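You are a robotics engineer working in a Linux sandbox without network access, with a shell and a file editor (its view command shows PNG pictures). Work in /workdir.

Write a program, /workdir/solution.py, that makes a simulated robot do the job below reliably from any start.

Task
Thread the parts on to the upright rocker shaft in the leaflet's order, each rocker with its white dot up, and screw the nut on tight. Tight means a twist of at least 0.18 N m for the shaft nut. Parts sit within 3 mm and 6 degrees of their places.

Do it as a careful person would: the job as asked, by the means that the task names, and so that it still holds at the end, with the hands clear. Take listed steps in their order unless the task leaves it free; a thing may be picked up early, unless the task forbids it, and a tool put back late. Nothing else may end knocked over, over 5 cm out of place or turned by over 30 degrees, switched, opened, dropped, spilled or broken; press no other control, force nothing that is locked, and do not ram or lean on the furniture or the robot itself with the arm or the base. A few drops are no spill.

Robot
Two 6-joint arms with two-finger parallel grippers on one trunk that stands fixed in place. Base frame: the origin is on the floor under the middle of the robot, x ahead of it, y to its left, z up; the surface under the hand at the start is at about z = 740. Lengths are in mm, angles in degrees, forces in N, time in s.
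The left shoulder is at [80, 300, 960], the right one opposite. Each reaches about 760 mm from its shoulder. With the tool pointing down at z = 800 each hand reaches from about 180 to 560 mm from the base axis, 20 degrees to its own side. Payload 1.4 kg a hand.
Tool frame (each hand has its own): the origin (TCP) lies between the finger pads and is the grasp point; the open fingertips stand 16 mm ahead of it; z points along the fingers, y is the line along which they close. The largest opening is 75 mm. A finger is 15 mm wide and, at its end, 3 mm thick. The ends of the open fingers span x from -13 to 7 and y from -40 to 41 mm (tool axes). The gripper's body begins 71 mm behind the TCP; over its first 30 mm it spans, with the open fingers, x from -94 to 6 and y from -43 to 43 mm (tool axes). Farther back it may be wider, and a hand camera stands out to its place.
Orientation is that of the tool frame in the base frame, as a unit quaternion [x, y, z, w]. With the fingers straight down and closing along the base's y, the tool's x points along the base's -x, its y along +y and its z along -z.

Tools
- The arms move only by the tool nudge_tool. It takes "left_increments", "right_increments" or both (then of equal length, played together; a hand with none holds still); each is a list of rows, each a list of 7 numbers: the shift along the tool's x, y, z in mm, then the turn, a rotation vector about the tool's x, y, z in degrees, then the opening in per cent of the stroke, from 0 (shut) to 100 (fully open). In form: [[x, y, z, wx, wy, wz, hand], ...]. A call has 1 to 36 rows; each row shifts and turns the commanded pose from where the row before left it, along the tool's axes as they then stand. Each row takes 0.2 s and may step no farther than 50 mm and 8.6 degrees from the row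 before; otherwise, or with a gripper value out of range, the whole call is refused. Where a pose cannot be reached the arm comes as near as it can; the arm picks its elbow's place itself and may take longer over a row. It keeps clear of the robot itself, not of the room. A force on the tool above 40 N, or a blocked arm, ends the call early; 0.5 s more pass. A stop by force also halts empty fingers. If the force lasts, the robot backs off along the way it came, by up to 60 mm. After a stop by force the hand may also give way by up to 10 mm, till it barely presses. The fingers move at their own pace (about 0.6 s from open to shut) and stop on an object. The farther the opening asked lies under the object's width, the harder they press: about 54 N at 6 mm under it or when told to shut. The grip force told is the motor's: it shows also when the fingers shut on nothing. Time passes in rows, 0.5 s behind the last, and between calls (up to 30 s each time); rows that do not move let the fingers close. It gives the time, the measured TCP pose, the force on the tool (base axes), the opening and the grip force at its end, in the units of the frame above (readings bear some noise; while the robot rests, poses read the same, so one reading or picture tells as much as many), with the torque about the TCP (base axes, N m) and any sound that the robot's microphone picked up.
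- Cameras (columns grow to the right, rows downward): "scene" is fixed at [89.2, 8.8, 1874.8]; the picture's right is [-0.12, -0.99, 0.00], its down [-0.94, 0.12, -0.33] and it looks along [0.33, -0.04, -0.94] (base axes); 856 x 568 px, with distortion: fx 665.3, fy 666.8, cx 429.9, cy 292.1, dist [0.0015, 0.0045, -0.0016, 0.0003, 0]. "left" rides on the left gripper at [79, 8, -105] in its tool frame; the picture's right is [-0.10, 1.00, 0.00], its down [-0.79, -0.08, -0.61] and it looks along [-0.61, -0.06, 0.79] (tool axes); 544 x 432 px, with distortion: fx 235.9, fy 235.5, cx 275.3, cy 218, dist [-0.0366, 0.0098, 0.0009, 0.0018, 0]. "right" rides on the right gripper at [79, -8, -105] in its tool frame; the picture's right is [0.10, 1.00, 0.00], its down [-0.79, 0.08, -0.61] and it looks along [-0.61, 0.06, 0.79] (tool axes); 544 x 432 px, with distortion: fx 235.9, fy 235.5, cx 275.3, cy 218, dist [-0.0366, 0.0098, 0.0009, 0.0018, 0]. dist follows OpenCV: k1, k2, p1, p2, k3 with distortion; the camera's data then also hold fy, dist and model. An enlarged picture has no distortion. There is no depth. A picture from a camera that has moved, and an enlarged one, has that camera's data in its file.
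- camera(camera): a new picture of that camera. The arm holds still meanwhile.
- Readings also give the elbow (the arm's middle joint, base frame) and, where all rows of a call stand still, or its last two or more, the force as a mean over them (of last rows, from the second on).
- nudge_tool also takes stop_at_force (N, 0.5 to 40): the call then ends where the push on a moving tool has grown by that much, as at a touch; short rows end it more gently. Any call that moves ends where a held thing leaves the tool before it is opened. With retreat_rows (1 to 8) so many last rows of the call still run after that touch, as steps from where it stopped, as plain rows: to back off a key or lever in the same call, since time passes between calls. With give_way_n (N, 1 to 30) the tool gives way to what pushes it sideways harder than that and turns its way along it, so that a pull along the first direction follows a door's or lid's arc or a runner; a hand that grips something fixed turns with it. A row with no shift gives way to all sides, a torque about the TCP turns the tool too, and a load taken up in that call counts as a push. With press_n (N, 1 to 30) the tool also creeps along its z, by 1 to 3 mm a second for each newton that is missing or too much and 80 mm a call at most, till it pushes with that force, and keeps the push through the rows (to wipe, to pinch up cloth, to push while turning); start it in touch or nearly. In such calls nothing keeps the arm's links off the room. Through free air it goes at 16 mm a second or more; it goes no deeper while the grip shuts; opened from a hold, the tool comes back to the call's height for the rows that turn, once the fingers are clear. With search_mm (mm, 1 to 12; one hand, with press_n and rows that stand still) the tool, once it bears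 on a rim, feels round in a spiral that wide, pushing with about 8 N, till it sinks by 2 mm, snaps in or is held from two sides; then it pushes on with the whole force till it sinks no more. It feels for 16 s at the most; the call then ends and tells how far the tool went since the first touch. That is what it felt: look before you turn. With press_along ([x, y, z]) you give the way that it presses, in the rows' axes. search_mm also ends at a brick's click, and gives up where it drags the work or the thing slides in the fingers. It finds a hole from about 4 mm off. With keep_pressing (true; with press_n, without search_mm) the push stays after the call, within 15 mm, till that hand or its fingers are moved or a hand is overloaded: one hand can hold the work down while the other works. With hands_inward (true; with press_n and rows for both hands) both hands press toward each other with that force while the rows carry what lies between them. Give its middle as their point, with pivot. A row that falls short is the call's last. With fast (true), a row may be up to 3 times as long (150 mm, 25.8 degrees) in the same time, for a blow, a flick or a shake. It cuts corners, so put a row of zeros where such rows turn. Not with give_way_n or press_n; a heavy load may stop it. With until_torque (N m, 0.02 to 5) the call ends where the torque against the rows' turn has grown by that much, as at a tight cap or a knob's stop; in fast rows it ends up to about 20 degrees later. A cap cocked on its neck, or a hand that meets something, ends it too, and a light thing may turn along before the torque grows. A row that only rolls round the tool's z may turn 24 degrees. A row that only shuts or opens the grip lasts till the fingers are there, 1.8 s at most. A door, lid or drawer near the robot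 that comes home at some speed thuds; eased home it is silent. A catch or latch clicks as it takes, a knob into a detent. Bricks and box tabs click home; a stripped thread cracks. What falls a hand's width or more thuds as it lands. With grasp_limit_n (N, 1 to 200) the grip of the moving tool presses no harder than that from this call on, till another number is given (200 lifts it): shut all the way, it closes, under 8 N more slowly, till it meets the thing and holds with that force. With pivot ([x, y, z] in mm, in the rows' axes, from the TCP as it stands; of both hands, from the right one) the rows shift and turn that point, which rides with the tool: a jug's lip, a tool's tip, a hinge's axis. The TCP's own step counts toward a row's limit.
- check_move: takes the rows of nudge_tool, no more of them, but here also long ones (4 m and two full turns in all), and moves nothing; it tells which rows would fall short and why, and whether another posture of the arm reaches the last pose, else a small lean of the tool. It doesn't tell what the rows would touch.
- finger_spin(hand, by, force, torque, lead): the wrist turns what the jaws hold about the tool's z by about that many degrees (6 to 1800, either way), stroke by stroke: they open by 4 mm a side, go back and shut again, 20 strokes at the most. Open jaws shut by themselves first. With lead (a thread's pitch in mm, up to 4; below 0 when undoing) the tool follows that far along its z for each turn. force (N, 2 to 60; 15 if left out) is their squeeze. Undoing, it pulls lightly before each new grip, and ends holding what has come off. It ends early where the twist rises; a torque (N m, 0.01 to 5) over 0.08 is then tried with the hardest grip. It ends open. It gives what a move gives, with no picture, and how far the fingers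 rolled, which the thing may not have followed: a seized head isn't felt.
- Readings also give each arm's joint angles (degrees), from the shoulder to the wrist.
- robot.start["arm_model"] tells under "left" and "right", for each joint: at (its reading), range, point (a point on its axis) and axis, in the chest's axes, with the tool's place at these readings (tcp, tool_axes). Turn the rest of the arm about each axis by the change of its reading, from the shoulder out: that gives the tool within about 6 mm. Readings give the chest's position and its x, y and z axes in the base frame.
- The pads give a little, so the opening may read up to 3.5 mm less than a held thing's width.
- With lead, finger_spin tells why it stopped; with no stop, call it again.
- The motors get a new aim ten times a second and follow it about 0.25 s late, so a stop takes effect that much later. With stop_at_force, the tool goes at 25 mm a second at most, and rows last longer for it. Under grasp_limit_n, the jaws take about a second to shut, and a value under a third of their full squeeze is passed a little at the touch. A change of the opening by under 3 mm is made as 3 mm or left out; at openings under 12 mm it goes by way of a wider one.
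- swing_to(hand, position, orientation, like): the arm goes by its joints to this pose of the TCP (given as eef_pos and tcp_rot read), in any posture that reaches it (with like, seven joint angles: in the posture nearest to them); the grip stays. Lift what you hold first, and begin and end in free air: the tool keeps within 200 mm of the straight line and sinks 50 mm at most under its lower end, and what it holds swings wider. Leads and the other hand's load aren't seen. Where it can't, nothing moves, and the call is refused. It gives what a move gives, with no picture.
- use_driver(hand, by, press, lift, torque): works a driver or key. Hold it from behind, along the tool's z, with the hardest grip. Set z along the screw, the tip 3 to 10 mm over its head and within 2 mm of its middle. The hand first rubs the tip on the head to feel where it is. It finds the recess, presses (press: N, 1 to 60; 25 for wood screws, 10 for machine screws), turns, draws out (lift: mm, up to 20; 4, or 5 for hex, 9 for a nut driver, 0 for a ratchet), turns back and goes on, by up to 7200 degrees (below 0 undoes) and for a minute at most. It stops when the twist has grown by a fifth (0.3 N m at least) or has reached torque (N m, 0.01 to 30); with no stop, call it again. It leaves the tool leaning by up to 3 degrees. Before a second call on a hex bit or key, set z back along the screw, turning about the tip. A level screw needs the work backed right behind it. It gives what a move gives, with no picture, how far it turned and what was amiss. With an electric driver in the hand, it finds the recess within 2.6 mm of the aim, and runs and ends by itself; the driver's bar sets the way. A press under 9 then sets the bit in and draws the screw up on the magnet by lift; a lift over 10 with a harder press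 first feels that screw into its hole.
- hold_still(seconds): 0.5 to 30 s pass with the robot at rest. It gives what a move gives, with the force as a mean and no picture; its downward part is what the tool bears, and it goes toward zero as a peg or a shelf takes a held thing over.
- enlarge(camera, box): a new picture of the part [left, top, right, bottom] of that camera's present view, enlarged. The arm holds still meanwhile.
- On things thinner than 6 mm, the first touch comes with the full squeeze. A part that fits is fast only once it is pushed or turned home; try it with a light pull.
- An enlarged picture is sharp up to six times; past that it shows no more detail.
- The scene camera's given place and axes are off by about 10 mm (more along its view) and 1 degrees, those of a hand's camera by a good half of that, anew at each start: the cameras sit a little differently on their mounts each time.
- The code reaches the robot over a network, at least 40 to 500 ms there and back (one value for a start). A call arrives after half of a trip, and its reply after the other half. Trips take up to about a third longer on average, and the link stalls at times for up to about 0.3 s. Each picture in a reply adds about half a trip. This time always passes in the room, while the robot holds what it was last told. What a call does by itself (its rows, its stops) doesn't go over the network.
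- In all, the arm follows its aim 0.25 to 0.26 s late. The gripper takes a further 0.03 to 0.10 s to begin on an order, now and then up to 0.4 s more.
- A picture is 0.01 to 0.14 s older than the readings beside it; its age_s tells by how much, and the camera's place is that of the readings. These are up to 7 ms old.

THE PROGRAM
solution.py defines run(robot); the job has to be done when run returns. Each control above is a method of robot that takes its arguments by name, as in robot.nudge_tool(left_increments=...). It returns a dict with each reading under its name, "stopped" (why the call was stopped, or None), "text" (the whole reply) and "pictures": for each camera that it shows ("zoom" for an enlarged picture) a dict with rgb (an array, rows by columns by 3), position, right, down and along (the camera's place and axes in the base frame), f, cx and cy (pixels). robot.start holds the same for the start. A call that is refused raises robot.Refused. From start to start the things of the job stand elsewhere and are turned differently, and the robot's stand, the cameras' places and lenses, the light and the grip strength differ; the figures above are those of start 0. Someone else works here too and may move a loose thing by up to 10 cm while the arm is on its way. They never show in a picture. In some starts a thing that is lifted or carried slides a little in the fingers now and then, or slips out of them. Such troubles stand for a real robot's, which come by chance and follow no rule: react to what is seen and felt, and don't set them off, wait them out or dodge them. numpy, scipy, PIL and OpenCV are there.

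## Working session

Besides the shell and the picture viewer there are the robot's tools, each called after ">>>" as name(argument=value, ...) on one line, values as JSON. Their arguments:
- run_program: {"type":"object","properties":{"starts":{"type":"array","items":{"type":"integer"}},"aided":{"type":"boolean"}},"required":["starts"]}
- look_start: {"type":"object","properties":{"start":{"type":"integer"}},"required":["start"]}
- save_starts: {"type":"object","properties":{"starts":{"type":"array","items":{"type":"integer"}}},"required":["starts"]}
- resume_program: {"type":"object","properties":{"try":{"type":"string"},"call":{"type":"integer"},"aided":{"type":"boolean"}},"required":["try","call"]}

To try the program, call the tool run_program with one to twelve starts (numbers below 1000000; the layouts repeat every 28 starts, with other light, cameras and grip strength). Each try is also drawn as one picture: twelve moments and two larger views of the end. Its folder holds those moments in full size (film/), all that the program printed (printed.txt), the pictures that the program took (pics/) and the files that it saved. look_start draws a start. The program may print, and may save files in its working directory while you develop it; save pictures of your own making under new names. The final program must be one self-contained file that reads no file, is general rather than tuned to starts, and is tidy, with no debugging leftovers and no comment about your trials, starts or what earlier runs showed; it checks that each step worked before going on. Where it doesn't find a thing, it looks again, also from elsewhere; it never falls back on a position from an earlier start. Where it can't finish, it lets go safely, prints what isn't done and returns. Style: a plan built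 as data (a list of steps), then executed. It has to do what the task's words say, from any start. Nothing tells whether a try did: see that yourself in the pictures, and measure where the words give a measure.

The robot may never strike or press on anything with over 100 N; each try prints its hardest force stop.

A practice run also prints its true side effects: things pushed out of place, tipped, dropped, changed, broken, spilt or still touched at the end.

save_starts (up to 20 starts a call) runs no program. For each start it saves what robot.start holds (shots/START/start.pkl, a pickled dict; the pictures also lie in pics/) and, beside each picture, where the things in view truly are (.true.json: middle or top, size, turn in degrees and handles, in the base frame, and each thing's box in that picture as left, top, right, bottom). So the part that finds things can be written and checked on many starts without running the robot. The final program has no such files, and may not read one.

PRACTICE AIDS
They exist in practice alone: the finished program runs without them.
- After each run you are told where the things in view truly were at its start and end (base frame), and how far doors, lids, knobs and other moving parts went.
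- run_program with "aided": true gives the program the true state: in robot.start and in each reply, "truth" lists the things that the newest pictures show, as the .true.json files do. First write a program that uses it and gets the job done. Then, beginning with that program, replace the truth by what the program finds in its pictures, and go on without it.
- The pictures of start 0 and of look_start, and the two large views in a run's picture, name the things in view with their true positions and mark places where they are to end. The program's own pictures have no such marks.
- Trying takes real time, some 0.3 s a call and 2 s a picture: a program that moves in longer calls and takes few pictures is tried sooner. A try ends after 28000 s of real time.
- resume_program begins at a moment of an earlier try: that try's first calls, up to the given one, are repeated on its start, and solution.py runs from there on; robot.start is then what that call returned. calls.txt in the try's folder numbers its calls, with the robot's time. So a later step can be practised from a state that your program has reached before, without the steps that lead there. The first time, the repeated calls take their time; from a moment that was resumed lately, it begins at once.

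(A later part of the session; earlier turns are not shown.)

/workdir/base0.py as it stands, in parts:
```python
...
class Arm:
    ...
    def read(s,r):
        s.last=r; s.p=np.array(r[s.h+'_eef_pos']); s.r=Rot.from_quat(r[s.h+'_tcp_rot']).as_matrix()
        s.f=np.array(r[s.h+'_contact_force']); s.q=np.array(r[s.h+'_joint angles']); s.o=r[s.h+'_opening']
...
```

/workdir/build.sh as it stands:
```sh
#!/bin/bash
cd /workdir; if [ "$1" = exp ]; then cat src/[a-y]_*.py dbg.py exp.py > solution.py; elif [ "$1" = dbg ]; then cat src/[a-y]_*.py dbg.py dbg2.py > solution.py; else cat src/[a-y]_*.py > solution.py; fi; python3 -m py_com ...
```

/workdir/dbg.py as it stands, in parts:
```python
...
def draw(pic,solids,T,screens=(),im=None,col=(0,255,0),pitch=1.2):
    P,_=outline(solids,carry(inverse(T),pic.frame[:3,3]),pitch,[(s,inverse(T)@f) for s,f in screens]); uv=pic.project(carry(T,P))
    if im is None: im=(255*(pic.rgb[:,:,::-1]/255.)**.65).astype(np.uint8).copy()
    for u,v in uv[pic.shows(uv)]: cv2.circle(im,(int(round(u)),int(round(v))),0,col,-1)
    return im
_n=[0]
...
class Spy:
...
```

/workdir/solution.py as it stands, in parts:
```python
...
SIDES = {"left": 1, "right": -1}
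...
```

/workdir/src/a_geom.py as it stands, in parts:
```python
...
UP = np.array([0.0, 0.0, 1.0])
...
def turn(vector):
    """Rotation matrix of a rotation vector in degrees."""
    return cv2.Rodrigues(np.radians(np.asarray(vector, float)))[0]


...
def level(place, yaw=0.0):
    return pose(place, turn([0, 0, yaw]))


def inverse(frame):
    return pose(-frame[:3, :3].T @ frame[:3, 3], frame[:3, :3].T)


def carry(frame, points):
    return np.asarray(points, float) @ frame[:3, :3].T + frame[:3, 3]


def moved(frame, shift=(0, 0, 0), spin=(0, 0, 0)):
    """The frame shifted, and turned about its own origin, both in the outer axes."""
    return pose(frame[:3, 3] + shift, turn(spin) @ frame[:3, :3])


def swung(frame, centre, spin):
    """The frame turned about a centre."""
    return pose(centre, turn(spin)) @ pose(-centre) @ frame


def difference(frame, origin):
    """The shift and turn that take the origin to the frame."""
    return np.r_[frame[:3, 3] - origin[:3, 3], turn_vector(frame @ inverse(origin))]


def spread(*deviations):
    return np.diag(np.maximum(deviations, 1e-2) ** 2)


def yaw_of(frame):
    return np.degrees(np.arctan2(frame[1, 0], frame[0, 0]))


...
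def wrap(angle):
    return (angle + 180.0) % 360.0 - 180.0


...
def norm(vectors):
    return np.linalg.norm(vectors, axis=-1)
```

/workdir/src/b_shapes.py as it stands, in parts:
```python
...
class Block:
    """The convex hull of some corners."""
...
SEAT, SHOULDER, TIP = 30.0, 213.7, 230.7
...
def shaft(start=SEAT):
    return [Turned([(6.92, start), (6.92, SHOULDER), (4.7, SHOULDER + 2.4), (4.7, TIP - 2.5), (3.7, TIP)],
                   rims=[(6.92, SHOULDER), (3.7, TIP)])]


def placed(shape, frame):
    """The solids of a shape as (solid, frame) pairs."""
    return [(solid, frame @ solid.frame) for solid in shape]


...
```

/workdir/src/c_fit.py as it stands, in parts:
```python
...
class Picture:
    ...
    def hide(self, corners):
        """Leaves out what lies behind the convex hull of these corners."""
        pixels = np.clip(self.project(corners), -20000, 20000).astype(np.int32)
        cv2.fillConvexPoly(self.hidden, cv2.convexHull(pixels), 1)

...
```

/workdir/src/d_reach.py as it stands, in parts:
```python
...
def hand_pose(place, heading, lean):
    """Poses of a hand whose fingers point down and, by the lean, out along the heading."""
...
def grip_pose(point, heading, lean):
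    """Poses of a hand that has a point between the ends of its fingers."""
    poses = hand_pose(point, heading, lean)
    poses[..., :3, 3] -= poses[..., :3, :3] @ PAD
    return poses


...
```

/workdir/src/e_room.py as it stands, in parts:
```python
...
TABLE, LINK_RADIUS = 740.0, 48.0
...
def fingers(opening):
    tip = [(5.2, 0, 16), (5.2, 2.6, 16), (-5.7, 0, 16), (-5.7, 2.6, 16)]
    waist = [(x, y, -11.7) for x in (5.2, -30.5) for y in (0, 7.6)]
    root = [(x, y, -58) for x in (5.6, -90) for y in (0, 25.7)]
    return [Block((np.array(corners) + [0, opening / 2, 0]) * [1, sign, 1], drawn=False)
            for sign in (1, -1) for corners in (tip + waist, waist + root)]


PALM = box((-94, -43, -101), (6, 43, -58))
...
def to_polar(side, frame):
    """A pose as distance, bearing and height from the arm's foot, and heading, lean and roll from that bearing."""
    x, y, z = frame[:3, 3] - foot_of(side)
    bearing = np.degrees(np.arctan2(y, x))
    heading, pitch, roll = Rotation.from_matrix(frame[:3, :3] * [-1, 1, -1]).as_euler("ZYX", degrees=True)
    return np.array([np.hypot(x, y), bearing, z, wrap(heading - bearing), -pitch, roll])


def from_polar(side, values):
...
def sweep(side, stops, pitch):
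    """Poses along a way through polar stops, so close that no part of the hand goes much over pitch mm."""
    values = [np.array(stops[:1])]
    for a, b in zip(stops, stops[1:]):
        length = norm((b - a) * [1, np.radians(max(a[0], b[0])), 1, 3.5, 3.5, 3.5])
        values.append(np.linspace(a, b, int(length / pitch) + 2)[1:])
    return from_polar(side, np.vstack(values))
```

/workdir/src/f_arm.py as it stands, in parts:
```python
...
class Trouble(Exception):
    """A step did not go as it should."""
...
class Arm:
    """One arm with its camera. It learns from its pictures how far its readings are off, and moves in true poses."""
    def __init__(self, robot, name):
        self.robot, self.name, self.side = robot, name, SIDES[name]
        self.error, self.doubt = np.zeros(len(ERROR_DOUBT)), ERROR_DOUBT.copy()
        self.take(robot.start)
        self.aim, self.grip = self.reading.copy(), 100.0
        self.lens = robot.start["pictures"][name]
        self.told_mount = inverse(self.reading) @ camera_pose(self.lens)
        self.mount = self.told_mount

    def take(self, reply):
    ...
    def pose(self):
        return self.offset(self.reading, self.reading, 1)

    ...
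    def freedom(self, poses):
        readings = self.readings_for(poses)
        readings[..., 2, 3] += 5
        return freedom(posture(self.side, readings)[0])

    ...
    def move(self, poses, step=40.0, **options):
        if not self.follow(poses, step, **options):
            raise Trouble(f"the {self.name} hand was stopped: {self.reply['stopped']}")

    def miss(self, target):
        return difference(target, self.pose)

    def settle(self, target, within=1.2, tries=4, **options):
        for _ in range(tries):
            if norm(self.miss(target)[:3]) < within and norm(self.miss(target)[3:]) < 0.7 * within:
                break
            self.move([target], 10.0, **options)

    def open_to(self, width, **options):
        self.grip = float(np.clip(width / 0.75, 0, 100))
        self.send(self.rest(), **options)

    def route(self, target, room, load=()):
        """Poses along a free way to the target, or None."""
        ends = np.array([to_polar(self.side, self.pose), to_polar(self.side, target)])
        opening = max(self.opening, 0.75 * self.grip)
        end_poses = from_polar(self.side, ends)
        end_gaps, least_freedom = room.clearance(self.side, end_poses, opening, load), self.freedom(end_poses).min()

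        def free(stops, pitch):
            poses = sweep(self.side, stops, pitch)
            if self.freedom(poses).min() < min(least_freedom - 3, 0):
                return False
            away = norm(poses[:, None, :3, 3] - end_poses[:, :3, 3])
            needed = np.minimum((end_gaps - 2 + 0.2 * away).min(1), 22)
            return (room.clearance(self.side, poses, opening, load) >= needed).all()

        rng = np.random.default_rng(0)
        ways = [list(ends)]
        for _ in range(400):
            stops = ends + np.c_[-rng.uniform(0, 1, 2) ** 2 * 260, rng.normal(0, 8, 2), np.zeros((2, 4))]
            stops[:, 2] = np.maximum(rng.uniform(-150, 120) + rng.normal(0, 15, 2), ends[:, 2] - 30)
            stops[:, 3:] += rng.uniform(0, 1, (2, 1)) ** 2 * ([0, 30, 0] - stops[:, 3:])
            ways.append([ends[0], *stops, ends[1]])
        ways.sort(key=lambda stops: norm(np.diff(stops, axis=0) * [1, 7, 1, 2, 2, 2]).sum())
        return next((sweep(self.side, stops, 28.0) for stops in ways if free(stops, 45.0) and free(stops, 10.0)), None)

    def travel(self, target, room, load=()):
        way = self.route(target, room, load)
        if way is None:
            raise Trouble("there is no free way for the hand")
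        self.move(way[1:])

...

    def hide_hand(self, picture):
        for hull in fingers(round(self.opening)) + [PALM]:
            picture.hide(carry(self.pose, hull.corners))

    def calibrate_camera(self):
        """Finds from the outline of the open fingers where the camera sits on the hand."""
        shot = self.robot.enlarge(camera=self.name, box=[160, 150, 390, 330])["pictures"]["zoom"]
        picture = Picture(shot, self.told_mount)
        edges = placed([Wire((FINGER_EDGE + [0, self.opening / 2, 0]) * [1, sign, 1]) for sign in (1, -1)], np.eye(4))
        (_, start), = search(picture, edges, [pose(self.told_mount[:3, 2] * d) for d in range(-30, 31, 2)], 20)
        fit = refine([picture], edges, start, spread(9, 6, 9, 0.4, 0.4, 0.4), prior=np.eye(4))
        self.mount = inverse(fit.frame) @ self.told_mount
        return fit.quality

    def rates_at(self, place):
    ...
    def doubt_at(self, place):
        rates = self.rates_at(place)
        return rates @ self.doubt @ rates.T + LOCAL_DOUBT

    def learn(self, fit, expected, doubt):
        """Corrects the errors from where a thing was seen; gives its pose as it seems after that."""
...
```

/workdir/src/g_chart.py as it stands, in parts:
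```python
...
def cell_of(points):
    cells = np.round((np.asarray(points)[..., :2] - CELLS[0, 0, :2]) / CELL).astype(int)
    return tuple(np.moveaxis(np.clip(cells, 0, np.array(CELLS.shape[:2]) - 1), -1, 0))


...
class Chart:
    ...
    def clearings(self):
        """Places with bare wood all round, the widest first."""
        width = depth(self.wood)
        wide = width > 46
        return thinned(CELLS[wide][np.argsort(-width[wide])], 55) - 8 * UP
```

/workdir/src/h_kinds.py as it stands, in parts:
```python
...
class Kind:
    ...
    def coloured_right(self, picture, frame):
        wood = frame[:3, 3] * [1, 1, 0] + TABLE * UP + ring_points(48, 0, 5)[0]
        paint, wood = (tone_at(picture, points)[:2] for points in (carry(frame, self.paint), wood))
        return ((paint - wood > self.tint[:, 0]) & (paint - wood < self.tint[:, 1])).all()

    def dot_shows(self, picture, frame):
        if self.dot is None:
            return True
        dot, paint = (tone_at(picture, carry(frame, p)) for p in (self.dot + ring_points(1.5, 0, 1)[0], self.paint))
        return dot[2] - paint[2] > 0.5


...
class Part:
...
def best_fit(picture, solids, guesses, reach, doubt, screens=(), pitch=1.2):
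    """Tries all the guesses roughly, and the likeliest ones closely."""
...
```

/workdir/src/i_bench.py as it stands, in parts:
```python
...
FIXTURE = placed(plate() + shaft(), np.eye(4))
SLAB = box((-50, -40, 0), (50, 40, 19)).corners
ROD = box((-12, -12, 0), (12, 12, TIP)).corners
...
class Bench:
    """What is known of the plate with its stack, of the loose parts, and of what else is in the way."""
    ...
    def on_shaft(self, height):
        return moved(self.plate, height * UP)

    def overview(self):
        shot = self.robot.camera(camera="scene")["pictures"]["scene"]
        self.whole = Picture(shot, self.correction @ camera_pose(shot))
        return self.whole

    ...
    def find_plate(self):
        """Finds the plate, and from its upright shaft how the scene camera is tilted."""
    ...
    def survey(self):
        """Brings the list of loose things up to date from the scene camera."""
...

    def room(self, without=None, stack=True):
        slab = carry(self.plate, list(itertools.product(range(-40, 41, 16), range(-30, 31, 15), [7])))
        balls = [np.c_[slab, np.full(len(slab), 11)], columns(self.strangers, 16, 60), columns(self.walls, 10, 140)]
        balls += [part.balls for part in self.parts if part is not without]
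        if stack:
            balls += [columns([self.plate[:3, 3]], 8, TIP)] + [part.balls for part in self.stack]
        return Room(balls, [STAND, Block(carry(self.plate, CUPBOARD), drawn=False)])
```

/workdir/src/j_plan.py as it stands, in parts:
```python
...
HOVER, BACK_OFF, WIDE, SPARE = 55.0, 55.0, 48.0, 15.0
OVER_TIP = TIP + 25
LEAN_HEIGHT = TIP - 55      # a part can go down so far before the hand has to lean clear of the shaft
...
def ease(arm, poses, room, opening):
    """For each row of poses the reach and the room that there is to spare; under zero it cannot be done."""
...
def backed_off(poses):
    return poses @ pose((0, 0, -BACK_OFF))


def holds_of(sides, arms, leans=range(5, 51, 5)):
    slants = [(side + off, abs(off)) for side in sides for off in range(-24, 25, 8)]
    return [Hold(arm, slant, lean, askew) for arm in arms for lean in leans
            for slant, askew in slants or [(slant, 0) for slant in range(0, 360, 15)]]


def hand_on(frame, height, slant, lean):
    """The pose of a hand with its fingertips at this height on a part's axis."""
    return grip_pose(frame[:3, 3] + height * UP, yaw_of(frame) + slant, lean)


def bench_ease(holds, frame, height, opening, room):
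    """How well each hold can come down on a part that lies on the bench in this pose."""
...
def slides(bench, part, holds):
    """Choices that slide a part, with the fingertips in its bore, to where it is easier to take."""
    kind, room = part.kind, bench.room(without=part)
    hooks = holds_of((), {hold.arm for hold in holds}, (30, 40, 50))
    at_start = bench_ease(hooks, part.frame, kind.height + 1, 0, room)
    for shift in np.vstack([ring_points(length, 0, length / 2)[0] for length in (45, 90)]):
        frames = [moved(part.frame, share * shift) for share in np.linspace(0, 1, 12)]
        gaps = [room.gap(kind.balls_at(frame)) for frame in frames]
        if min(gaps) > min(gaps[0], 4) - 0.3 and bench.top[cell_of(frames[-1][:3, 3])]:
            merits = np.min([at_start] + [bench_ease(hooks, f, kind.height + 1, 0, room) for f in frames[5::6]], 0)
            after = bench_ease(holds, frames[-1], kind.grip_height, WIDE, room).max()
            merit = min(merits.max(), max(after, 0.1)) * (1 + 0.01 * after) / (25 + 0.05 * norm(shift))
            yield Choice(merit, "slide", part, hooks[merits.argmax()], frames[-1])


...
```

```bash
cd /workdir && python3 - <<'EOF'
p='src/f_arm.py'; s=open(p).read()
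s=s.replace('''        self.aim, self.grip = self.reading.copy(), 100.0
''','''        self.aim, self.grip = self.reading.copy(), 100.0
        self.load = None      # the part in the hand, with its pose in the tool's frame
''')
s=s.replace('''    def route(self, target, room, load=()):
        """Poses along a free way to the target, or None."""
''','''    def route(self, target, room):
        """Poses along a free way to the target, or None."""
        load = [Block(self.load.corners, drawn=False)] if self.load else []
''')
s=s.replace('''    def travel(self, target, room, load=()):
        way = self.route(target, room, load)
        if way is None:
            raise Trouble("there is no free way for the hand")
''','''    def travel(self, target, room):
        way = self.route(target, room)
        if way is None:
            raise Trouble(f"there is no free way for the {self.name} hand")
''')
s=s.replace('''    def hide_hand(self, picture):
        for hull in fingers(round(self.opening)) + [PALM]:
            picture.hide(carry(self.pose, hull.corners))
''','''    def hand_solids(self):
        return placed(fingers(round(self.opening)) + [PALM], self.pose)

    def view(self, corners, doubt):
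        """A picture, with the hand left out, of where a thing with these corners may be."""
        doubt = doubt + self.doubt_at(np.mean(corners, 0))
        picture = self.picture(corners, 8 + 2 * np.sqrt(np.trace(doubt[:3, :3])))
        for hull, frame in self.hand_solids():
            picture.hide(carry(frame, hull.corners))
        return picture

    def find(self, picture, solids, expected, doubt, least, screens=(), tries=24):
        """Fits a thing near where it is expected, and learns from that; gives its pose, or None."""
        doubt = doubt + self.doubt_at(expected[:3, 3])
        fit = locate(picture, solids, expected, doubt, screens, tries)
        if fit.quality < least:
            return None
        surprise = difference(fit.frame, expected)
        if surprise @ np.linalg.solve(doubt, surprise) > 40:
            return fit.frame
        seen = self.learn(fit, expected, doubt)
        picture.frame = self.pose @ self.mount
        return seen
''')
s=s.replace('''        self.mount = inverse(fit.frame) @ self.told_mount
        return fit.quality
''','''        if fit.quality > self.mount_quality:
            self.mount, self.mount_quality = inverse(fit.frame) @ self.told_mount, fit.quality
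''').replace("        self.mount = self.told_mount\n","        self.mount, self.mount_quality = self.told_mount, 0.2\n")
open(p,'w').write(s)
p='src/j_plan.py'; s=open(p).read()
s=s.replace('''        if min(gaps) > min(gaps[0], 4) - 0.3 and bench.top[cell_of(frames[-1][:3, 3])]:
''','''        if min(gaps) > min(gaps[0], 4) - 0.3 and bench.top[cell_of(frames[-1][:3, 3])] and bench.away(frames[-1]) > 90:
''')
open(p,'w').write(s)
p='src/i_bench.py'; s=open(p).read()
s=s.replace('''    def overview(self):''','''    def away(self, frame):
        """How far a thing is from the shaft."""
        return norm(frame[:2, 3] - self.plate[:2, 3])

    def overview(self):''')
s=s.replace('''    def room(self''','''    def find_on_stack(self, kind, yaws=range(0, 360, 10)):
        """The fit, in a picture of the scene camera, of a part that may be on top of the stack."""
        seat = self.on_shaft(self.seat)
        picture = self.picture([seat[:3, 3]], 55)
        guesses = [moved(seat, spin=UP * yaw) for yaw in (yaws if kind.sides else [0])]
        return picture, best_fit(picture, kind.solids, guesses, 5, spread(1, 1, 3, 0.5, 0.5, 20),
                                 placed(shaft(), self.plate))

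    def room(self''')
open(p,'w').write(s)
EOF
cat > src/k_job.py <<'EOF'


# ---------------------------------------------------------------- the job

PLATE_VIEWS = [(0, 170, 170, 10), (-40, 150, 230, 25), (40, 150, 230, 25), (0, 110, 245, 35)]
FULL, LIGHT, GUIDING, TURNING = 200, 6, 15, 30     # grips, N
PITCH, TIGHT = 1.5, 0.25


def steps_between(start, end, pitch):
    return np.linspace(start, end, int(np.max(np.abs(np.subtract(end, start)) / pitch)) + 2)[1:]


class Job:
    def __init__(self, robot):
        self.robot, self.bench = robot, Bench(robot)
        self.arms = [Arm(robot, name) for name in SIDES]

    # -- getting ready

    def clear_view(self):
        for arm in self.arms:
            start = to_polar(arm.side, arm.pose)
            stops = [start, [*start[:2], 50, 0, 35, 0], [230, start[1], 50, 0, 20, 0], self.parking(arm)]
            arm.move(sweep(arm.side, np.array(stops), 28.0)[1:])

    @staticmethod
    def parking(arm):
        return np.array([230, 80 * arm.side, 50, 0, 20, 0])

    def park(self, arm):
        spot = from_polar(arm.side, self.parking(arm))[0]
        if norm(arm.miss(spot)[:3]) > 50:
            arm.travel(spot, self.bench.room())

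    def find_shaft(self):
        self.bench.find_plate()
        self.bench.survey()

    def calibrate_arms(self):
        for arm in self.arms:
            self.calibrate(arm)
            self.park(arm)

    def calibrate(self, arm):
        """Looks at the plate and its shaft from several sides to learn how far the arm's readings are off."""
        plate, room = self.bench.plate, self.bench.room()
        corners = carry(plate, np.vstack([SLAB, ROD]))
        sightings = 0
        for slant, distance, height, lean in PLATE_VIEWS:
            heading = to_polar(arm.side, plate)[1] + slant
            places = [plate[:3, 3] + turn(UP * heading) @ [-distance - more, 0, height] for more in range(0, 200, 20)]
            views = hand_pose(places, heading, lean)
            views = views[ease(arm, views[:, None], room, 75) > 6]
            if len(views) and arm.route(views[0], room) is not None:
                arm.travel(views[0], room)
                if sightings < 2:
                    arm.calibrate_camera()
                exact = spread(*np.zeros(6))
                sightings += arm.find(arm.view(corners, exact), FIXTURE, plate, exact, 0.45, (), 60) is not None
        if not sightings:
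            raise Trouble(f"the {arm.name} hand's camera does not find the plate")

    def make_room(self):
        """Slides parts that lie hard by the shaft into the open before the stack stands in the way."""
        for part in [part for part in self.bench.parts if self.bench.away(part.frame) < 70]:
            choices = slides(self.bench, part, holds_of(part.kind.sides, self.arms))
            choice = max(choices, key=lambda choice: choice.merit, default=None)
            if choice and choice.merit > 0:
                self.slide(choice)
                self.bench.survey()

    # -- on the bench

    def come_down(self, choice, height, opening):
        """Brings the fingertips on to the axis of a loose part, looking at it twice on the way."""
        part, (arm, slant, lean, _) = choice.part, choice.hold
        kind, room = part.kind, self.bench.room(without=part)
        arm.open_to(WIDE, grasp_limit_n=FULL)
        arm.travel(hand_on(part.frame, height + HOVER, slant, lean), self.bench.room())
        self.bench.parts.remove(part)
        for above, doubt in ((16, spread(6, 6, 0.5, 0.3, 0.3, 3)), (0, spread(1, 1, 0.5, 0.3, 0.3, 1))):
            picture = arm.view(part.corners, doubt)
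            frame = arm.find(picture, kind.solids, part.frame, doubt, kind.least)
            if frame is None or not kind.coloured_right(picture, frame):
                raise Trouble(f"the {kind.name} is not where it lay")
            part.frame = level(frame[:3, 3], yaw_of(frame if kind.sides else part.frame))
            if bench_ease([choice.hold], part.frame, height, opening, room)[0] < -4:
                raise Trouble(f"the {kind.name} lies otherwise than it did")
            if arm.opening > opening + 5:
                arm.open_to(opening)
            arm.move([hand_on(part.frame, height + above, slant, lean)], 10.0)
        arm.settle(hand_on(part.frame, height, slant, lean))

    def pick(self, choice):
        arm, kind = choice.hold.arm, choice.part.kind
        self.come_down(choice, kind.grip_height, WIDE)
        held = inverse(arm.pose) @ choice.part.frame
        held[1, 3] -= (held[1, :3] @ UP) * kind.grip_height + held[1, 3]
        arm.open_to(0)
        if not kind.width - 5 < arm.opening < kind.width + 3:
            raise Trouble(f"the fingers have not got the {kind.name} by its hub")
        arm.load = Part(kind, held)
        arm.move([moved(arm.pose, HOVER * UP)], 12.0)
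        self.check_load(arm)

    @staticmethod
    def check_load(arm):
        if arm.opening < arm.load.kind.width - 8:
            raise Trouble(f"the {arm.load.kind.name} has left the fingers")

    def see_load(self, arm, doubt, also=(), screens=()):
        """Measures how the part sits in the hand; gives the picture, which takes in some more points."""
        self.check_load(arm)
        picture = arm.picture(np.vstack([carry(arm.pose, arm.load.corners), *also]), 10)
        expected = arm.pose @ arm.load.frame
        fit = locate(picture, arm.load.kind.solids, expected, doubt, arm.hand_solids() + list(screens), 40)
        if fit.quality < 0.3:
            raise Trouble(f"the {arm.load.kind.name} is not to be made out in the hand")
        arm.load.frame = inverse(arm.pose) @ fit.frame
        return picture

    @staticmethod
    def bearing_at(arm, frame):
        """The pose of the hand that has its load in this pose."""
        return frame @ inverse(arm.load.frame)

    def lay_down(self, arm, place):
        arm.travel(self.bearing_at(arm, moved(place, HOVER * UP)), self.bench.room())
        self.see_load(arm, spread(3, 2, 3, 3, 6, 4))
        arm.move([self.bearing_at(arm, moved(place, 6 * UP))], 12.0)
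        arm.move([self.bearing_at(arm, moved(place, -1 * UP))], 3.0, free=False)
        self.let_go(arm, WIDE)
        arm.move([moved(arm.pose, HOVER * UP)], 12.0)

    @staticmethod
    def let_go(arm, opening):
        arm.load = None
        arm.open_to(opening)

    def lay(self, choice):
        self.pick(choice)
        self.lay_down(choice.hold.arm, choice.goal)
        self.park(choice.hold.arm)

    def slide(self, choice):
        part, (arm, slant, lean, _) = choice.part, choice.hold
        self.come_down(choice, part.kind.height + 1, 0)
        end = level([*choice.goal[:2, 3], part.frame[2, 3]], yaw_of(part.frame))
        arm.move([hand_on(frame, part.kind.height + 1, slant, lean) for frame in
                  (pose(place, end[:3, :3]) for place in steps_between(part.frame[:3, 3], end[:3, 3], 8))], 10.0)
        arm.move([moved(arm.pose, HOVER * UP)], 10.0)
        self.park(arm)

    def fetch(self, kind):
        """Gets a part of this kind into a hand, in a hold that can take it to its seat."""
        for _ in range(6):
            self.bench.survey()
            parts = [part for part in self.bench.parts if part.kind is kind]
            if not parts:
                self.bench.strangers = []
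                raise Trouble(f"no {kind.name} is to be seen")
            choice = choose(self.bench, self.arms, parts)
            if choice.how == "take":
                self.pick(choice)
                return choice.hold, choice.goal
            getattr(self, choice.how)(choice)
        raise Trouble(f"no good hold on a {kind.name} was found")

    # -- on the shaft

    def see_shaft(self, arm, height, doubt):
        """Measures the load and, about this height, the shaft; gives the place of the shaft's foot as it seems."""
        bench = self.bench
        centre = bench.on_shaft(height)
        below = [moved(centre, rise * UP)[:3, 3] for rise in (-45, 0)]
        picture = self.see_load(arm, doubt, below, placed(shaft(), bench.plate))
        solids = placed(shaft(bench.seat), bench.plate)
        if height < bench.seat + 40:
            solids += bench.stack[-1].solids if bench.stack else placed(plate(), bench.plate)
        solids = [(solid, inverse(centre) @ frame) for solid, frame in solids]
        screens = arm.hand_solids() + Part(arm.load.kind, arm.pose @ arm.load.frame).solids
        frame = arm.find(picture, solids, centre, spread(*np.zeros(6)), 0.3, screens, 8)
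        if frame is None:
            raise Trouble("the shaft is not to be made out")
        return frame[:3, 3] - height * UP

    def aim_at_tip(self, arm, heading):
        """Brings the load just over the tip; gives its pose there, taken down to the shaft's foot."""
        def over(foot, height):
            yaw = yaw_of(arm.load.frame[:3, :3].T @ np.diag([-1, 1, 1])) if False else 0
            return foot, height, yaw

        foot = self.bench.plate[:3, 3]
        arm.travel(self.bearing_at(arm, level(foot + OVER_TIP * UP, self.yaw_for(arm, heading))), self.bench.room())
        for height, doubt in ((9, spread(3, 2, 3, 3, 6, 4)), (3, spread(1, 1, 1, 1, 1, 1))):
            foot = self.see_shaft(arm, TIP, doubt)
            target = self.bearing_at(arm, level(foot + (TIP + height) * UP, self.yaw_for(arm, heading)))
            if arm.freedom(target[None])[0] < -4:
                raise Trouble(f"the {arm.load.kind.name} has turned in the fingers")
            arm.move([target], 6.0)
        arm.settle(target, 0.9)
        return level(foot, self.yaw_for(arm, heading))

    @staticmethod
    def yaw_for(arm, heading):
        """The yaw that the load has when it is level and the hand has this heading."""
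        return heading + 90 - np.degrees(np.arctan2(arm.load.frame[1, 1], arm.load.frame[1, 0]))

    def lower(self, arm, foot, height, step, slack):
        """Takes the load down the shaft to a height, and checks that it has got there."""
        target = self.bearing_at(arm, moved(foot, height * UP))
        start = arm.pose[2, 3] - target[2, 3]
        arm.move([moved(target, rise * UP) for rise in steps_between(start, 0, step)], step + 3, free=False)
        self.check_load(arm)
        if arm.miss(target)[2] < -slack:
            raise Trouble(f"the {arm.load.kind.name} does not go down the shaft")

    def lean_back(self, arm, frame, lean):
        """Lets the load, which the shaft keeps level, turn between the fingers while the hand leans further."""
        start = self.bearing_at(arm, frame)
        centre = frame[:3, 3] + arm.load.kind.grip_height * UP
        angles = steps_between(0, to_polar(arm.side, start)[4] - lean, 3.0)
        poses = [swung(start, centre, start[:3, 1] * angle) for angle in angles]
        arm.open_to(0, grasp_limit_n=LIGHT)
        arm.move(poses, 7.0, free=False)
        arm.load.frame = inverse(poses[-1]) @ frame
        arm.open_to(0, grasp_limit_n=GUIDING)

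    def swing(self, arm, frame, angle):
        arm.move([self.bearing_at(arm, moved(frame, spin=UP * part)) for part in steps_between(0, angle, 5.0)],
                 12.0, free=False)

    def leave_seat(self, arm):
        self.let_go(arm, arm.load.kind.width + 14)
        arm.move([backed_off(arm.pose)], 10.0)
        self.park(arm)

    def thread(self, kind):
        bench = self.bench
        (arm, _, lean, _), course = self.fetch(kind)
        foot = self.aim_at_tip(arm, course.first)
        self.lower(arm, foot, TIP - 9, 3.0, 5.0)
        middle = max(LEAN_HEIGHT, bench.seat + 3)
        self.lower(arm, foot, middle, 4.0, 6.0)
        if course.lean != lean:
            self.lean_back(arm, moved(foot, middle * UP), course.lean)
        if kind.sides:
            self.swing(arm, moved(foot, middle * UP), wrap(yaw_of(bench.plate) - yaw_of(foot)))
            foot = level(foot[:3, 3], yaw_of(bench.plate))
        if middle > bench.seat + 16:
            self.lower(arm, foot, bench.seat + 16, 10.0, 8.0)
            foot = level(self.see_shaft(arm, bench.seat, spread(2, 1, 2, 2, 3, 2)), yaw_of(foot))
        self.lower(arm, foot, bench.seat + course.drop + 0.5, 4.0, 6.0)
        self.leave_seat(arm)
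        bench.overview()
        picture, fit = bench.find_on_stack(kind)
        bench.stack.append(Part(kind, level(bench.on_shaft(bench.seat)[:3, 3], yaw_of(fit.frame))))

    def screw_on(self, kind):
        bench = self.bench
        (arm, _, lean, _), course = self.fetch(kind)
        foot = self.aim_at_tip(arm, course.first)
        self.lower(arm, foot, TIP - 6, 2.0, 5.0)
        headings = course.first + np.arange(-60, 61, 3.0)
        reach = arm.freedom(grip_pose(foot[:3, 3] + (TIP + 3) * UP, headings, lean))
        low, high = headings[reach > 1][[0, -1]]
        self.swing(arm, moved(foot, (TIP - 7) * UP), low - course.first)
        height = TIP - 7
        self.let_go(arm, 44)
        for _ in range(30):
            centre = foot[:3, 3] + (height + kind.grip_height) * UP
            way = grip_pose(centre, steps_between(low, high, 7.5), lean)
            arm.move(way, 16.0)
            arm.settle(way[-1], 1.5, 2)
            arm.open_to(0, grasp_limit_n=TURNING)
            free = arm.follow(grip_pose(centre - UP, steps_between(high, low, 5.0), lean), 12.0, free=False,
                              until_torque=TIGHT)
            arm.open_to(44)
            height = max(bench.seat, height - PITCH * (high - low) / 360)
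            if not free and height < bench.seat + 2:
                break
        arm.move([backed_off(arm.pose)], 10.0)
        self.park(arm)

    # -- when a step fails

    def recover(self):
        for arm in self.arms:
            if arm.load and arm.opening > 10 and self.bench.away(arm.pose) > 30:
                self.lay_down(arm, level(self.bench.clearings[0], self.yaw_for(arm, to_polar(arm.side, level(self.bench.clearings[0]))[1])))
            self.let_go(arm, WIDE)
            if self.bench.away(arm.pose) < 30:
                arm.move([backed_off(arm.pose)], 10.0)
            elif arm.pose[2, 3] < TABLE + HOVER:
                arm.move([moved(arm.pose, HOVER * UP)], 10.0)
            self.park(arm)


PLAN = [("clear the scene camera's view", Job.clear_view),
        ("find the shaft", Job.find_shaft),
        ("calibrate the arms", Job.calibrate_arms),
        ("make room round the shaft", Job.make_room),
        *((f"thread on a {kind.name}", functools.partial(Job.thread, kind=kind))
          for kind in [INLET, PEDESTAL, EXHAUST, SPRING] * 2 + [INLET, PEDESTAL, EXHAUST, COLLAR]),
        ("screw the nut on tight", functools.partial(Job.screw_on, kind=NUT))]


def run(robot):
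    job = Job(robot)
    for number, (name, step) in enumerate(PLAN):
        for _ in range(3):
            try:
                step(job)
                break
            except Trouble as trouble:
                print(f"{name}: {trouble}")
                job.recover()
        else:
            print("Not done:", ", ".join(name for name, _ in PLAN[number:]))
            return
EOF
python3 - <<'EOF'
p='/workdir/src/k_job.py'; s=open(p).read()
a=s.index("        def over(foot, height):"); b=s.index("        foot = self.bench.plate[:3, 3]\n        arm.travel(self.bearing_at")
s=s[:a]+s[b:]
s=s.replace("held[1, 3] -= (held[1, :3] @ UP) * kind.grip_height + held[1, 3]","held[1, 3] = -held[1, 2] * kind.grip_height")
open(p,'w').write(s)
EOF
cat > dbg2.py <<'EOF'


# ---- tracing (development only)
import traceback
_spy=[None]
def log(*a):
    _spy[0].f.write('   '*0+' '.join(str(x) for x in a)+'\n'); _spy[0].f.flush()
_locate=locate
def locate(picture,solids,prior,doubt,screens=(),tries=24,pitch=1.0):
    t=time.process_time(); fit=_locate(picture,solids,prior,doubt,screens,tries,pitch)
    who=traceback.extract_stack(limit=4); who=[w.name for w in who if w.name not in('locate','find','wrapped')][-1]
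    log(f'# fit d{_n[0]+1:03d} {who} q{fit.quality:.2f} d',difference(fit.frame,prior).round(1),'sd',np.sqrt(np.diag(doubt)).round(1),f'cpu{time.process_time()-t:.1f}')
    im=draw(picture,solids,fit.frame,screens); _n[0]+=1; cv2.imwrite(f'd{_n[0]:03d}_{who}.jpg',im); return fit
_choose=choose
def choose(bench,arms,parts):
    t=time.process_time(); c=_choose(bench,arms,parts)
    log('## choice',c.how,c.part.kind.name,c.part.frame[:2,3].round(),round(yaw_of(c.part.frame)),c.hold.arm.name,c.hold[1:],f'm{c.merit:.1f}',tuple(np.round(c.goal,1).tolist()) if c.how=='take' else (c.goal[:2,3].round(),round(yaw_of(c.goal))),f'cpu{time.process_time()-t:.1f}'); return c
_identify=identify
def identify(picture,place,screens=()):
    p=_identify(picture,place,screens); log('## lump',place[:2],p and (p.kind.name,p.frame[:2,3].round(),round(yaw_of(p.frame)))); return p
_fos=Bench.find_on_stack
def fos(self,kind,*a):
    pic,fit=_fos(self,kind,*a); log(f'## stack d{_n[0]+1:03d}',kind.name,f'q{fit.quality:.2f}',difference(fit.frame,self.on_shaft(self.seat)).round(1),'colour',kind.coloured_right(pic,fit.frame),'dot',kind.dot_shows(pic,fit.frame))
    _n[0]+=1; cv2.imwrite(f'd{_n[0]:03d}_stack.jpg',draw(pic,kind.solids,fit.frame,placed(shaft(),self.plate)))
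    T=getattr(_spy[0],'truth',None)
    if T: log('## truth',[(t['name'][:3],t['centre'][2],t['yaw'],t.get('tilt')) for t in T if norm(np.array(t['centre'][:2])-self.plate[:2,3])<45 and t['centre'][2]>760])
    return pic,fit
Bench.find_on_stack=fos
_follow=Arm.follow
def follow(self,poses,step=40.0,free=True,**o):
    r=_follow(self,poses,step,free,**o); who=[w.name for w in traceback.extract_stack(limit=5) if w.name not in('follow','move','travel','settle')][-1]
    log('   >',who,'miss',self.miss(poses[-1]).round(1),'free %.0f'%self.freedom(np.array(poses)).min()); return r
Arm.follow=follow
_cc=Arm.calibrate_camera
def cc(self):
    _cc(self); log('## mount',round(self.mount_quality,2),difference(self.mount,self.told_mount))
Arm.calibrate_camera=cc
_run=run
def run(robot):
    _spy[0]=Spy(robot); t=time.process_time()
    try: _run(_spy[0])
    except Exception: traceback.print_exc(limit=-4)
    print('calls',_spy[0].n,'cpu',round(time.process_time()-t))
EOF
./build.sh dbg && echo ok
```

```text
ok
```

>>> run_program(starts=[2], aided=true)

```text
start 2: the program ran to its end; ended at 135 s after 63 calls; force stops 3, the hardest at 45 N; side effects: none; picture: runs/018_start2/film.png
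truly, at the start (base frame, mm): inlet rocker middle [512.0, 92.0, 747.0], turned 135.0 degrees; shaft pedestal middle [320.0, 188.0, 749.0], turned -82.0 degrees; exhaust rocker middle [274.0, -207.0, 747.0], turned 136.0 degrees; spacer spring middle [309.0, 36.0, 750.0], turned -92.0 degrees; inlet rocker middle [639.0, 214.0, 747.0], turned -34.0 degrees; shaft pedestal middle [296.0, -109.0, 749.0], turned 145.0 degrees; exhaust rocker middle [454.0, -214.0, 747.0], turned -167.0 degrees; spacer spring middle [291.0, 265.0, 750.0], turned -9.0 degrees; inlet rocker middle [500.0, -68.0, 747.0], turned 6.0 degrees; shaft pedestal middle [429.0, 177.0, 749.0], turned 31.0 degrees; exhaust rocker middle [534.0, -235.0, 747.0], turned -89.0 degrees; end collar middle [500.0, -15.0, 744.0], turned -62.0 degrees; shaft nut middle [579.0, 0.0, 747.0], turned -127.0 degrees; new nozzle middle [435.0, -330.0, 767.0], turned 90.0 degrees; new spacer middle [345.0, -330.0, 746.0], turned 90.0 degrees; rusty spacer middle [535.0, -330.0, 746.0], turned 90.0 degrees
truly, at the end (base frame, mm): inlet rocker middle [512.0, 92.0, 747.0], turned 135.0 degrees; shaft pedestal middle [320.0, 188.0, 749.0], turned -82.0 degrees; exhaust rocker middle [274.0, -207.0, 747.0], turned 136.0 degrees; spacer spring middle [309.0, 36.0, 750.0], turned -92.0 degrees; inlet rocker middle [639.0, 214.0, 747.0], turned -34.0 degrees; shaft pedestal middle [296.0, -109.0, 749.0], turned 145.0 degrees; exhaust rocker middle [454.0, -214.0, 747.0], turned -167.0 degrees; spacer spring middle [291.0, 265.0, 750.0], turned -9.0 degrees; inlet rocker middle [500.0, -68.0, 747.0], turned 6.0 degrees; shaft pedestal middle [429.0, 177.0, 749.0], turned 31.0 degrees; exhaust rocker middle [534.0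, -235.0, 747.0], turned -89.0 degrees; end collar middle [500.0, -15.0, 744.0], turned -62.0 degrees; shaft nut middle [579.0, 0.0, 747.0], turned -127.0 degrees; right spares cupboard door middle [479.0, 688.0, 920.0], turned to -0.0 degrees (shut 0.0, open 105.0); new spacer middle [345.0, -330.0, 746.0], turned 90.0 degrees; scrap tray middle [405.0, -750.0, 755.0], turned -90.0 degrees
truly, parts that move: right spares cupboard door turns from 0 (shut) to 105 (open) degrees: 0 at the start, 0 to 0 on the way, -0 at the end
thread on a blue inlet rocker: the left hand was stopped: stopped in row 23 (left hand): the force on the tool passed its limit at 45 N (the readings are from after the stop); the commanded pose is now the measured one
thread on a blue inlet rocker: the left hand was stopped: stopped in row 22 (left hand): the force on the tool passed its limit at 45 N (the readings are from after the stop); the commanded pose is now the measured one
thread on a blue inlet rocker: the left hand was stopped: stopped in row 22 (left hand): the force on the tool passed its limit at 45 N (the readings are from after the stop); the commanded pose is now the measured one
Not done: thread on a blue inlet rocker, thread on a pedestal, thread on a red exhaust rocker, thread on a spring, thread on a blue inlet rocker, thread on a pedestal, thread on a red exhaust rocker, thread on a spring, thread on a blue inlet rocker, thread on a pedestal, thread on a red exhaust rocker, thread on a collar, screw the nut on tight
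calls 63 cpu 32
```

```bash
cd /workdir/runs/018_start2 && cut -c1-230 log.txt | head -90
```

```text
1 t5.7 left rows25 g100 {} pos[99.6, 523.5, 1007.9] o74.9 gf0.2 F[-1.5, -2.6, -2.3] T[0.01, 0.01, -0.03] heard=None stop=None
   > clear_view miss [ 0.3  3.   2.1  0.4 -0.5  0. ] free 16
2 t11.4 right rows25 g100 {} pos[99.6, -524.7, 1007.7] o74.9 gf0.0 F[1.4, 1.0, -1.8] T[0.04, 0.0, 0.02] heard=None stop=None
   > clear_view miss [ 0.3 -1.8  2.3 -0.4 -0.3  0.2] free 16
3 camera {'camera': 'scene'}
4 enlarge {'camera': 'scene', 'box': [301, 199, 553, 366]}
# fit d001 find_plate q0.79 d [ 0.5  0.4 -1.9 -0.3 -0.6 -0.1] sd [ 3.  3. 12.  1.  1.  2.] cpu0.9
5 camera {'camera': 'scene'}
6 enlarge {'camera': 'scene', 'box': [350, 88, 493, 182]}
## lump [632. 228.] ('blue inlet rocker', array([632., 228.]), -33)
7 enlarge {'camera': 'scene', 'box': [366, 187, 509, 281]}
## lump [510. 104.] ('blue inlet rocker', array([510., 104.]), 135)
8 enlarge {'camera': 'scene', 'box': [554, 297, 697, 392]}
## lump [ 534. -216.] ('red exhaust rocker', array([ 533., -217.]), -89)
9 enlarge {'camera': 'scene', 'box': [440, 187, 583, 282]}
## lump [576.  14.] ('nut', array([576.,  13.]), 3)
10 enlarge {'camera': 'scene', 'box': [284, 195, 426, 290]}
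## lump [424. 196.] ('pedestal', array([421., 196.]), 31)
11 enlarge {'camera': 'scene', 'box': [238, 241, 381, 335]}
## lump [326. 204.] ('pedestal', array([326., 200.]), -82)
12 enlarge {'camera': 'scene', 'box': [391, 384, 533, 478]}
## lump [ 292. -102.] ('pedestal', array([ 290., -105.]), 145)
13 enlarge {'camera': 'scene', 'box': [447, 252, 590, 347]}
## lump [498. -54.] ('blue inlet rocker', array([496., -56.]), 6)
14 enlarge {'camera': 'scene', 'box': [514, 331, 657, 426]}
## lump [ 458. -198.] ('red exhaust rocker', array([ 457., -200.]), -167)
15 enlarge {'camera': 'scene', 'box': [442, 435, 584, 529]}
## lump [ 278. -198.] ('red exhaust rocker', array([ 277., -198.]), 137)
16 enlarge {'camera': 'scene', 'box': [184, 232, 326, 327]}
## lump [288. 278.] ('spring', array([287., 275.]), -5)
17 enlarge {'camera': 'scene', 'box': [669, 364, 812, 459]}
## lump [ 548. -396.] None
18 enlarge {'camera': 'scene', 'box': [418, 233, 561, 328]}
## lump [496.  -2.] ('collar', array([497.,  -2.]), -2)
19 enlarge {'camera': 'scene', 'box': [312, 311, 455, 406]}
## lump [308.  50.] ('spring', array([306.,  47.]), 0)
20 enlarge {'camera': 'scene', 'box': [543, 448, 686, 543]}
## lump [ 346. -318.] None
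21 enlarge {'camera': 'scene', 'box': [614, 338, 757, 433]}
## lump [ 534. -316.] None
22 enlarge {'camera': 'scene', 'box': [579, 393, 722, 488]}
## lump [ 438. -318.] None
23 t45.3 left rows20 g100 {} pos[263.2, 150.5, 908.6] o74.9 gf0.1 F[1.5, -0.6, 1.3] T[0.02, 0.02, 0.0] heard=None stop=None
   > calibrate miss [ 1.3  1.3  1.4  0.  -0.2  0.2] free 16
24 enlarge {'camera': 'left', 'box': [160, 150, 390, 330]}
## mount 0.96 [ 13.56  -2.3  -13.51  -0.16   0.07   0.13]
25 enlarge {'camera': 'left', 'box': [85, 109, 491, 432]}
# fit d002 calibrate q0.78 d [  0.2 -14.1  -7.    0.5   0.8  -2.6] sd [26.8 24.3 18.8  2.7  3.1  2.6] cpu1.1
26 t50.2 left rows11 g100 {} pos[374.6, 184.6, 964.4] o74.9 gf0.1 F[-2.7, 0.2, -1.1] T[0.02, -0.03, 0.05] heard=None stop=None
   > calibrate miss [-0.4  0.1  0.5 -0.3 -0.2 -0.4] free 20
27 enlarge {'camera': 'left', 'box': [160, 150, 390, 330]}
## mount 0.96 [ 13.55  -2.23 -13.54  -0.14   0.08   0.14]
28 enlarge {'camera': 'left', 'box': [153, 91, 412, 297]}
# fit d003 calibrate q0.87 d [-3.1  0.1  1.1  0.1  0.4  0. ] sd [5.3 5.  4.2 0.8 0.9 0.5] cpu0.6
29 t55.8 left rows17 g100 {} pos[257.8, 33.7, 964.6] o74.9 gf0.0 F[-2.0, 4.4, -2.5] T[-0.03, -0.04, -0.01] heard=None stop=None
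   > calibrate miss [-0.4 -0.4  1.8 -0.5 -0.   0.1] free 20
30 enlarge {'camera': 'left', 'box': [156, 100, 401, 295]}
# fit d004 calibrate q0.83 d [ 3.5  2.5  2.9  0.1 -0.1 -0. ] sd [4.1 3.5 2.7 0.8 0.6 0.4] cpu0.5
31 t59.5 left rows10 g100 {} pos[320.0, 106.5, 980.6] o74.9 gf0.0 F[1.7, -1.0, 1.4] T[0.04, 0.01, 0.05] heard=None stop=None
   > calibrate miss [ 0.8  0.8  0.7 -0.2  0.  -0.1] free 23
32 enlarge {'camera': 'left', 'box': [123, 10, 427, 252]}
# fit d005 calibrate q0.82 d [ 1.6  0.4  0.8 -0.1 -0.1  0.1] sd [2.1 1.9 2.1 0.3 0.4 0.3] cpu0.5
33 t66.0 left rows24 g100 {} pos[105.6, 513.0, 1003.7] o74.9 gf0.0 F[1.8, -0.4, -1.3] T[0.05, -0.01, 0.05] heard=None stop=None
   > park miss [ 0.7  0.8  0.8 -0.3 -0.   0.1] free 15
34 t71.8 right rows25 g100 {} pos[283.5, -68.7, 909.1] o74.9 gf0.0 F[-2.5, -2.0, -0.3] T[-0.01, 0.03, 0.01] heard=None stop=None
   > calibrate miss [ 0.1 -1.2  0.9 -0.1 -0.3 -0.2] free 18
35 enlarge {'camera': 'right', 'box': [160, 150, 390, 330]}
## mount 0.96 [-3.38 -2.37  1.56  0.19  0.2   0.31]
36 enlarge {'camera': 'right', 'box': [51, 87, 485, 432]}
# fit d006 calibrate q0.75 d [ -5.5 -12.9 -12.2   0.2   3.3   0.6] sd [26.5 25.4 20.2  2.9  2.9  2.6] cpu1.1
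37 t76.3 right rows9 g100 {} pos[259.3, 20.5, 962.3] o74.9 gf0.0 F[-1.7, -5.0, -1.5] T[0.04, 0.02, 0.03] heard=None stop=None
   > calibrate miss [ 0.6  0.1  0.4 -0.   0.  -0.2] free 19
38 enlarge {'camera': 'right', 'box': [160, 150, 390, 330]}
## mount 0.99 [-3.39 -2.54  1.6   0.14  0.2   0.26]
39 enlarge {'camera': 'right', 'box': [147, 88, 411, 298]}
# fit d007 calibrate q0.79 d [ 2.1 -3.6  4.  -0.2 -0.2  0.1] sd [4.1 4.6 3.6 0.8 0.7 0.5] cpu0.5
40 t82.0 right rows17 g100 {} pos[394.4, -108.9, 965.3] o74.9 gf0.0 F[-4.5, -0.2, -1.9] T[-0.03, -0.07, -0.05] heard=None stop=None
   > calibrate miss [ 0.7 -0.3  0.2 -0.1  0.1  0. ] free 15
41 enlarge {'camera': 'right', 'box': [145, 87, 408, 296]}
# fit d008 calibrate q0.81 d [-0.5 -1.3  0.2  0.1  0.1  0. ] sd [3.4 4.  3.  0.6 0.8 0.4] cpu0.5
42 t85.5 right rows9 g100 {} pos[331.4, -42.8, 977.2] o74.9 gf0.0 F[2.2, 0.6, 1.1] T[-0.03, 0.01, 0.03] heard=None stop=None
   > calibrate miss [ 0.3  0.1  1.2 -0.2 -0.  -0.2] free 19
43 enlarge {'camera': 'right', 'box': [118, 0, 443, 257]}
# fit d009 calibrate q0.81 d [-0.   1.3  1.2  0.1 -0.   0.1] sd [2.  1.9 2.2 0.3 0.4 0.3] cpu0.5
44 t93.6 right rows32 g100 {} pos[114.7, -531.8, 1003.6] o74.9 gf0.1 F[-0.1, 1.8, -2.2] T[0.01, 0.0, 0.02] heard=None stop=None
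   > park miss [ 0.1 -1.7  1.  -0.4  0.1  0.2] free 15
45 camera {'camera': 'scene'}
46 enlarge {'camera': 'scene', 'box': [558, 330, 700, 425]}
## lump [ 496. -246.] None
## choice take blue inlet rocker [632. 228.] -33 left (16, 30, 16) m7.4 (6.2, -73.8, -73.8, 60.0, 14.0) cpu0.4
```

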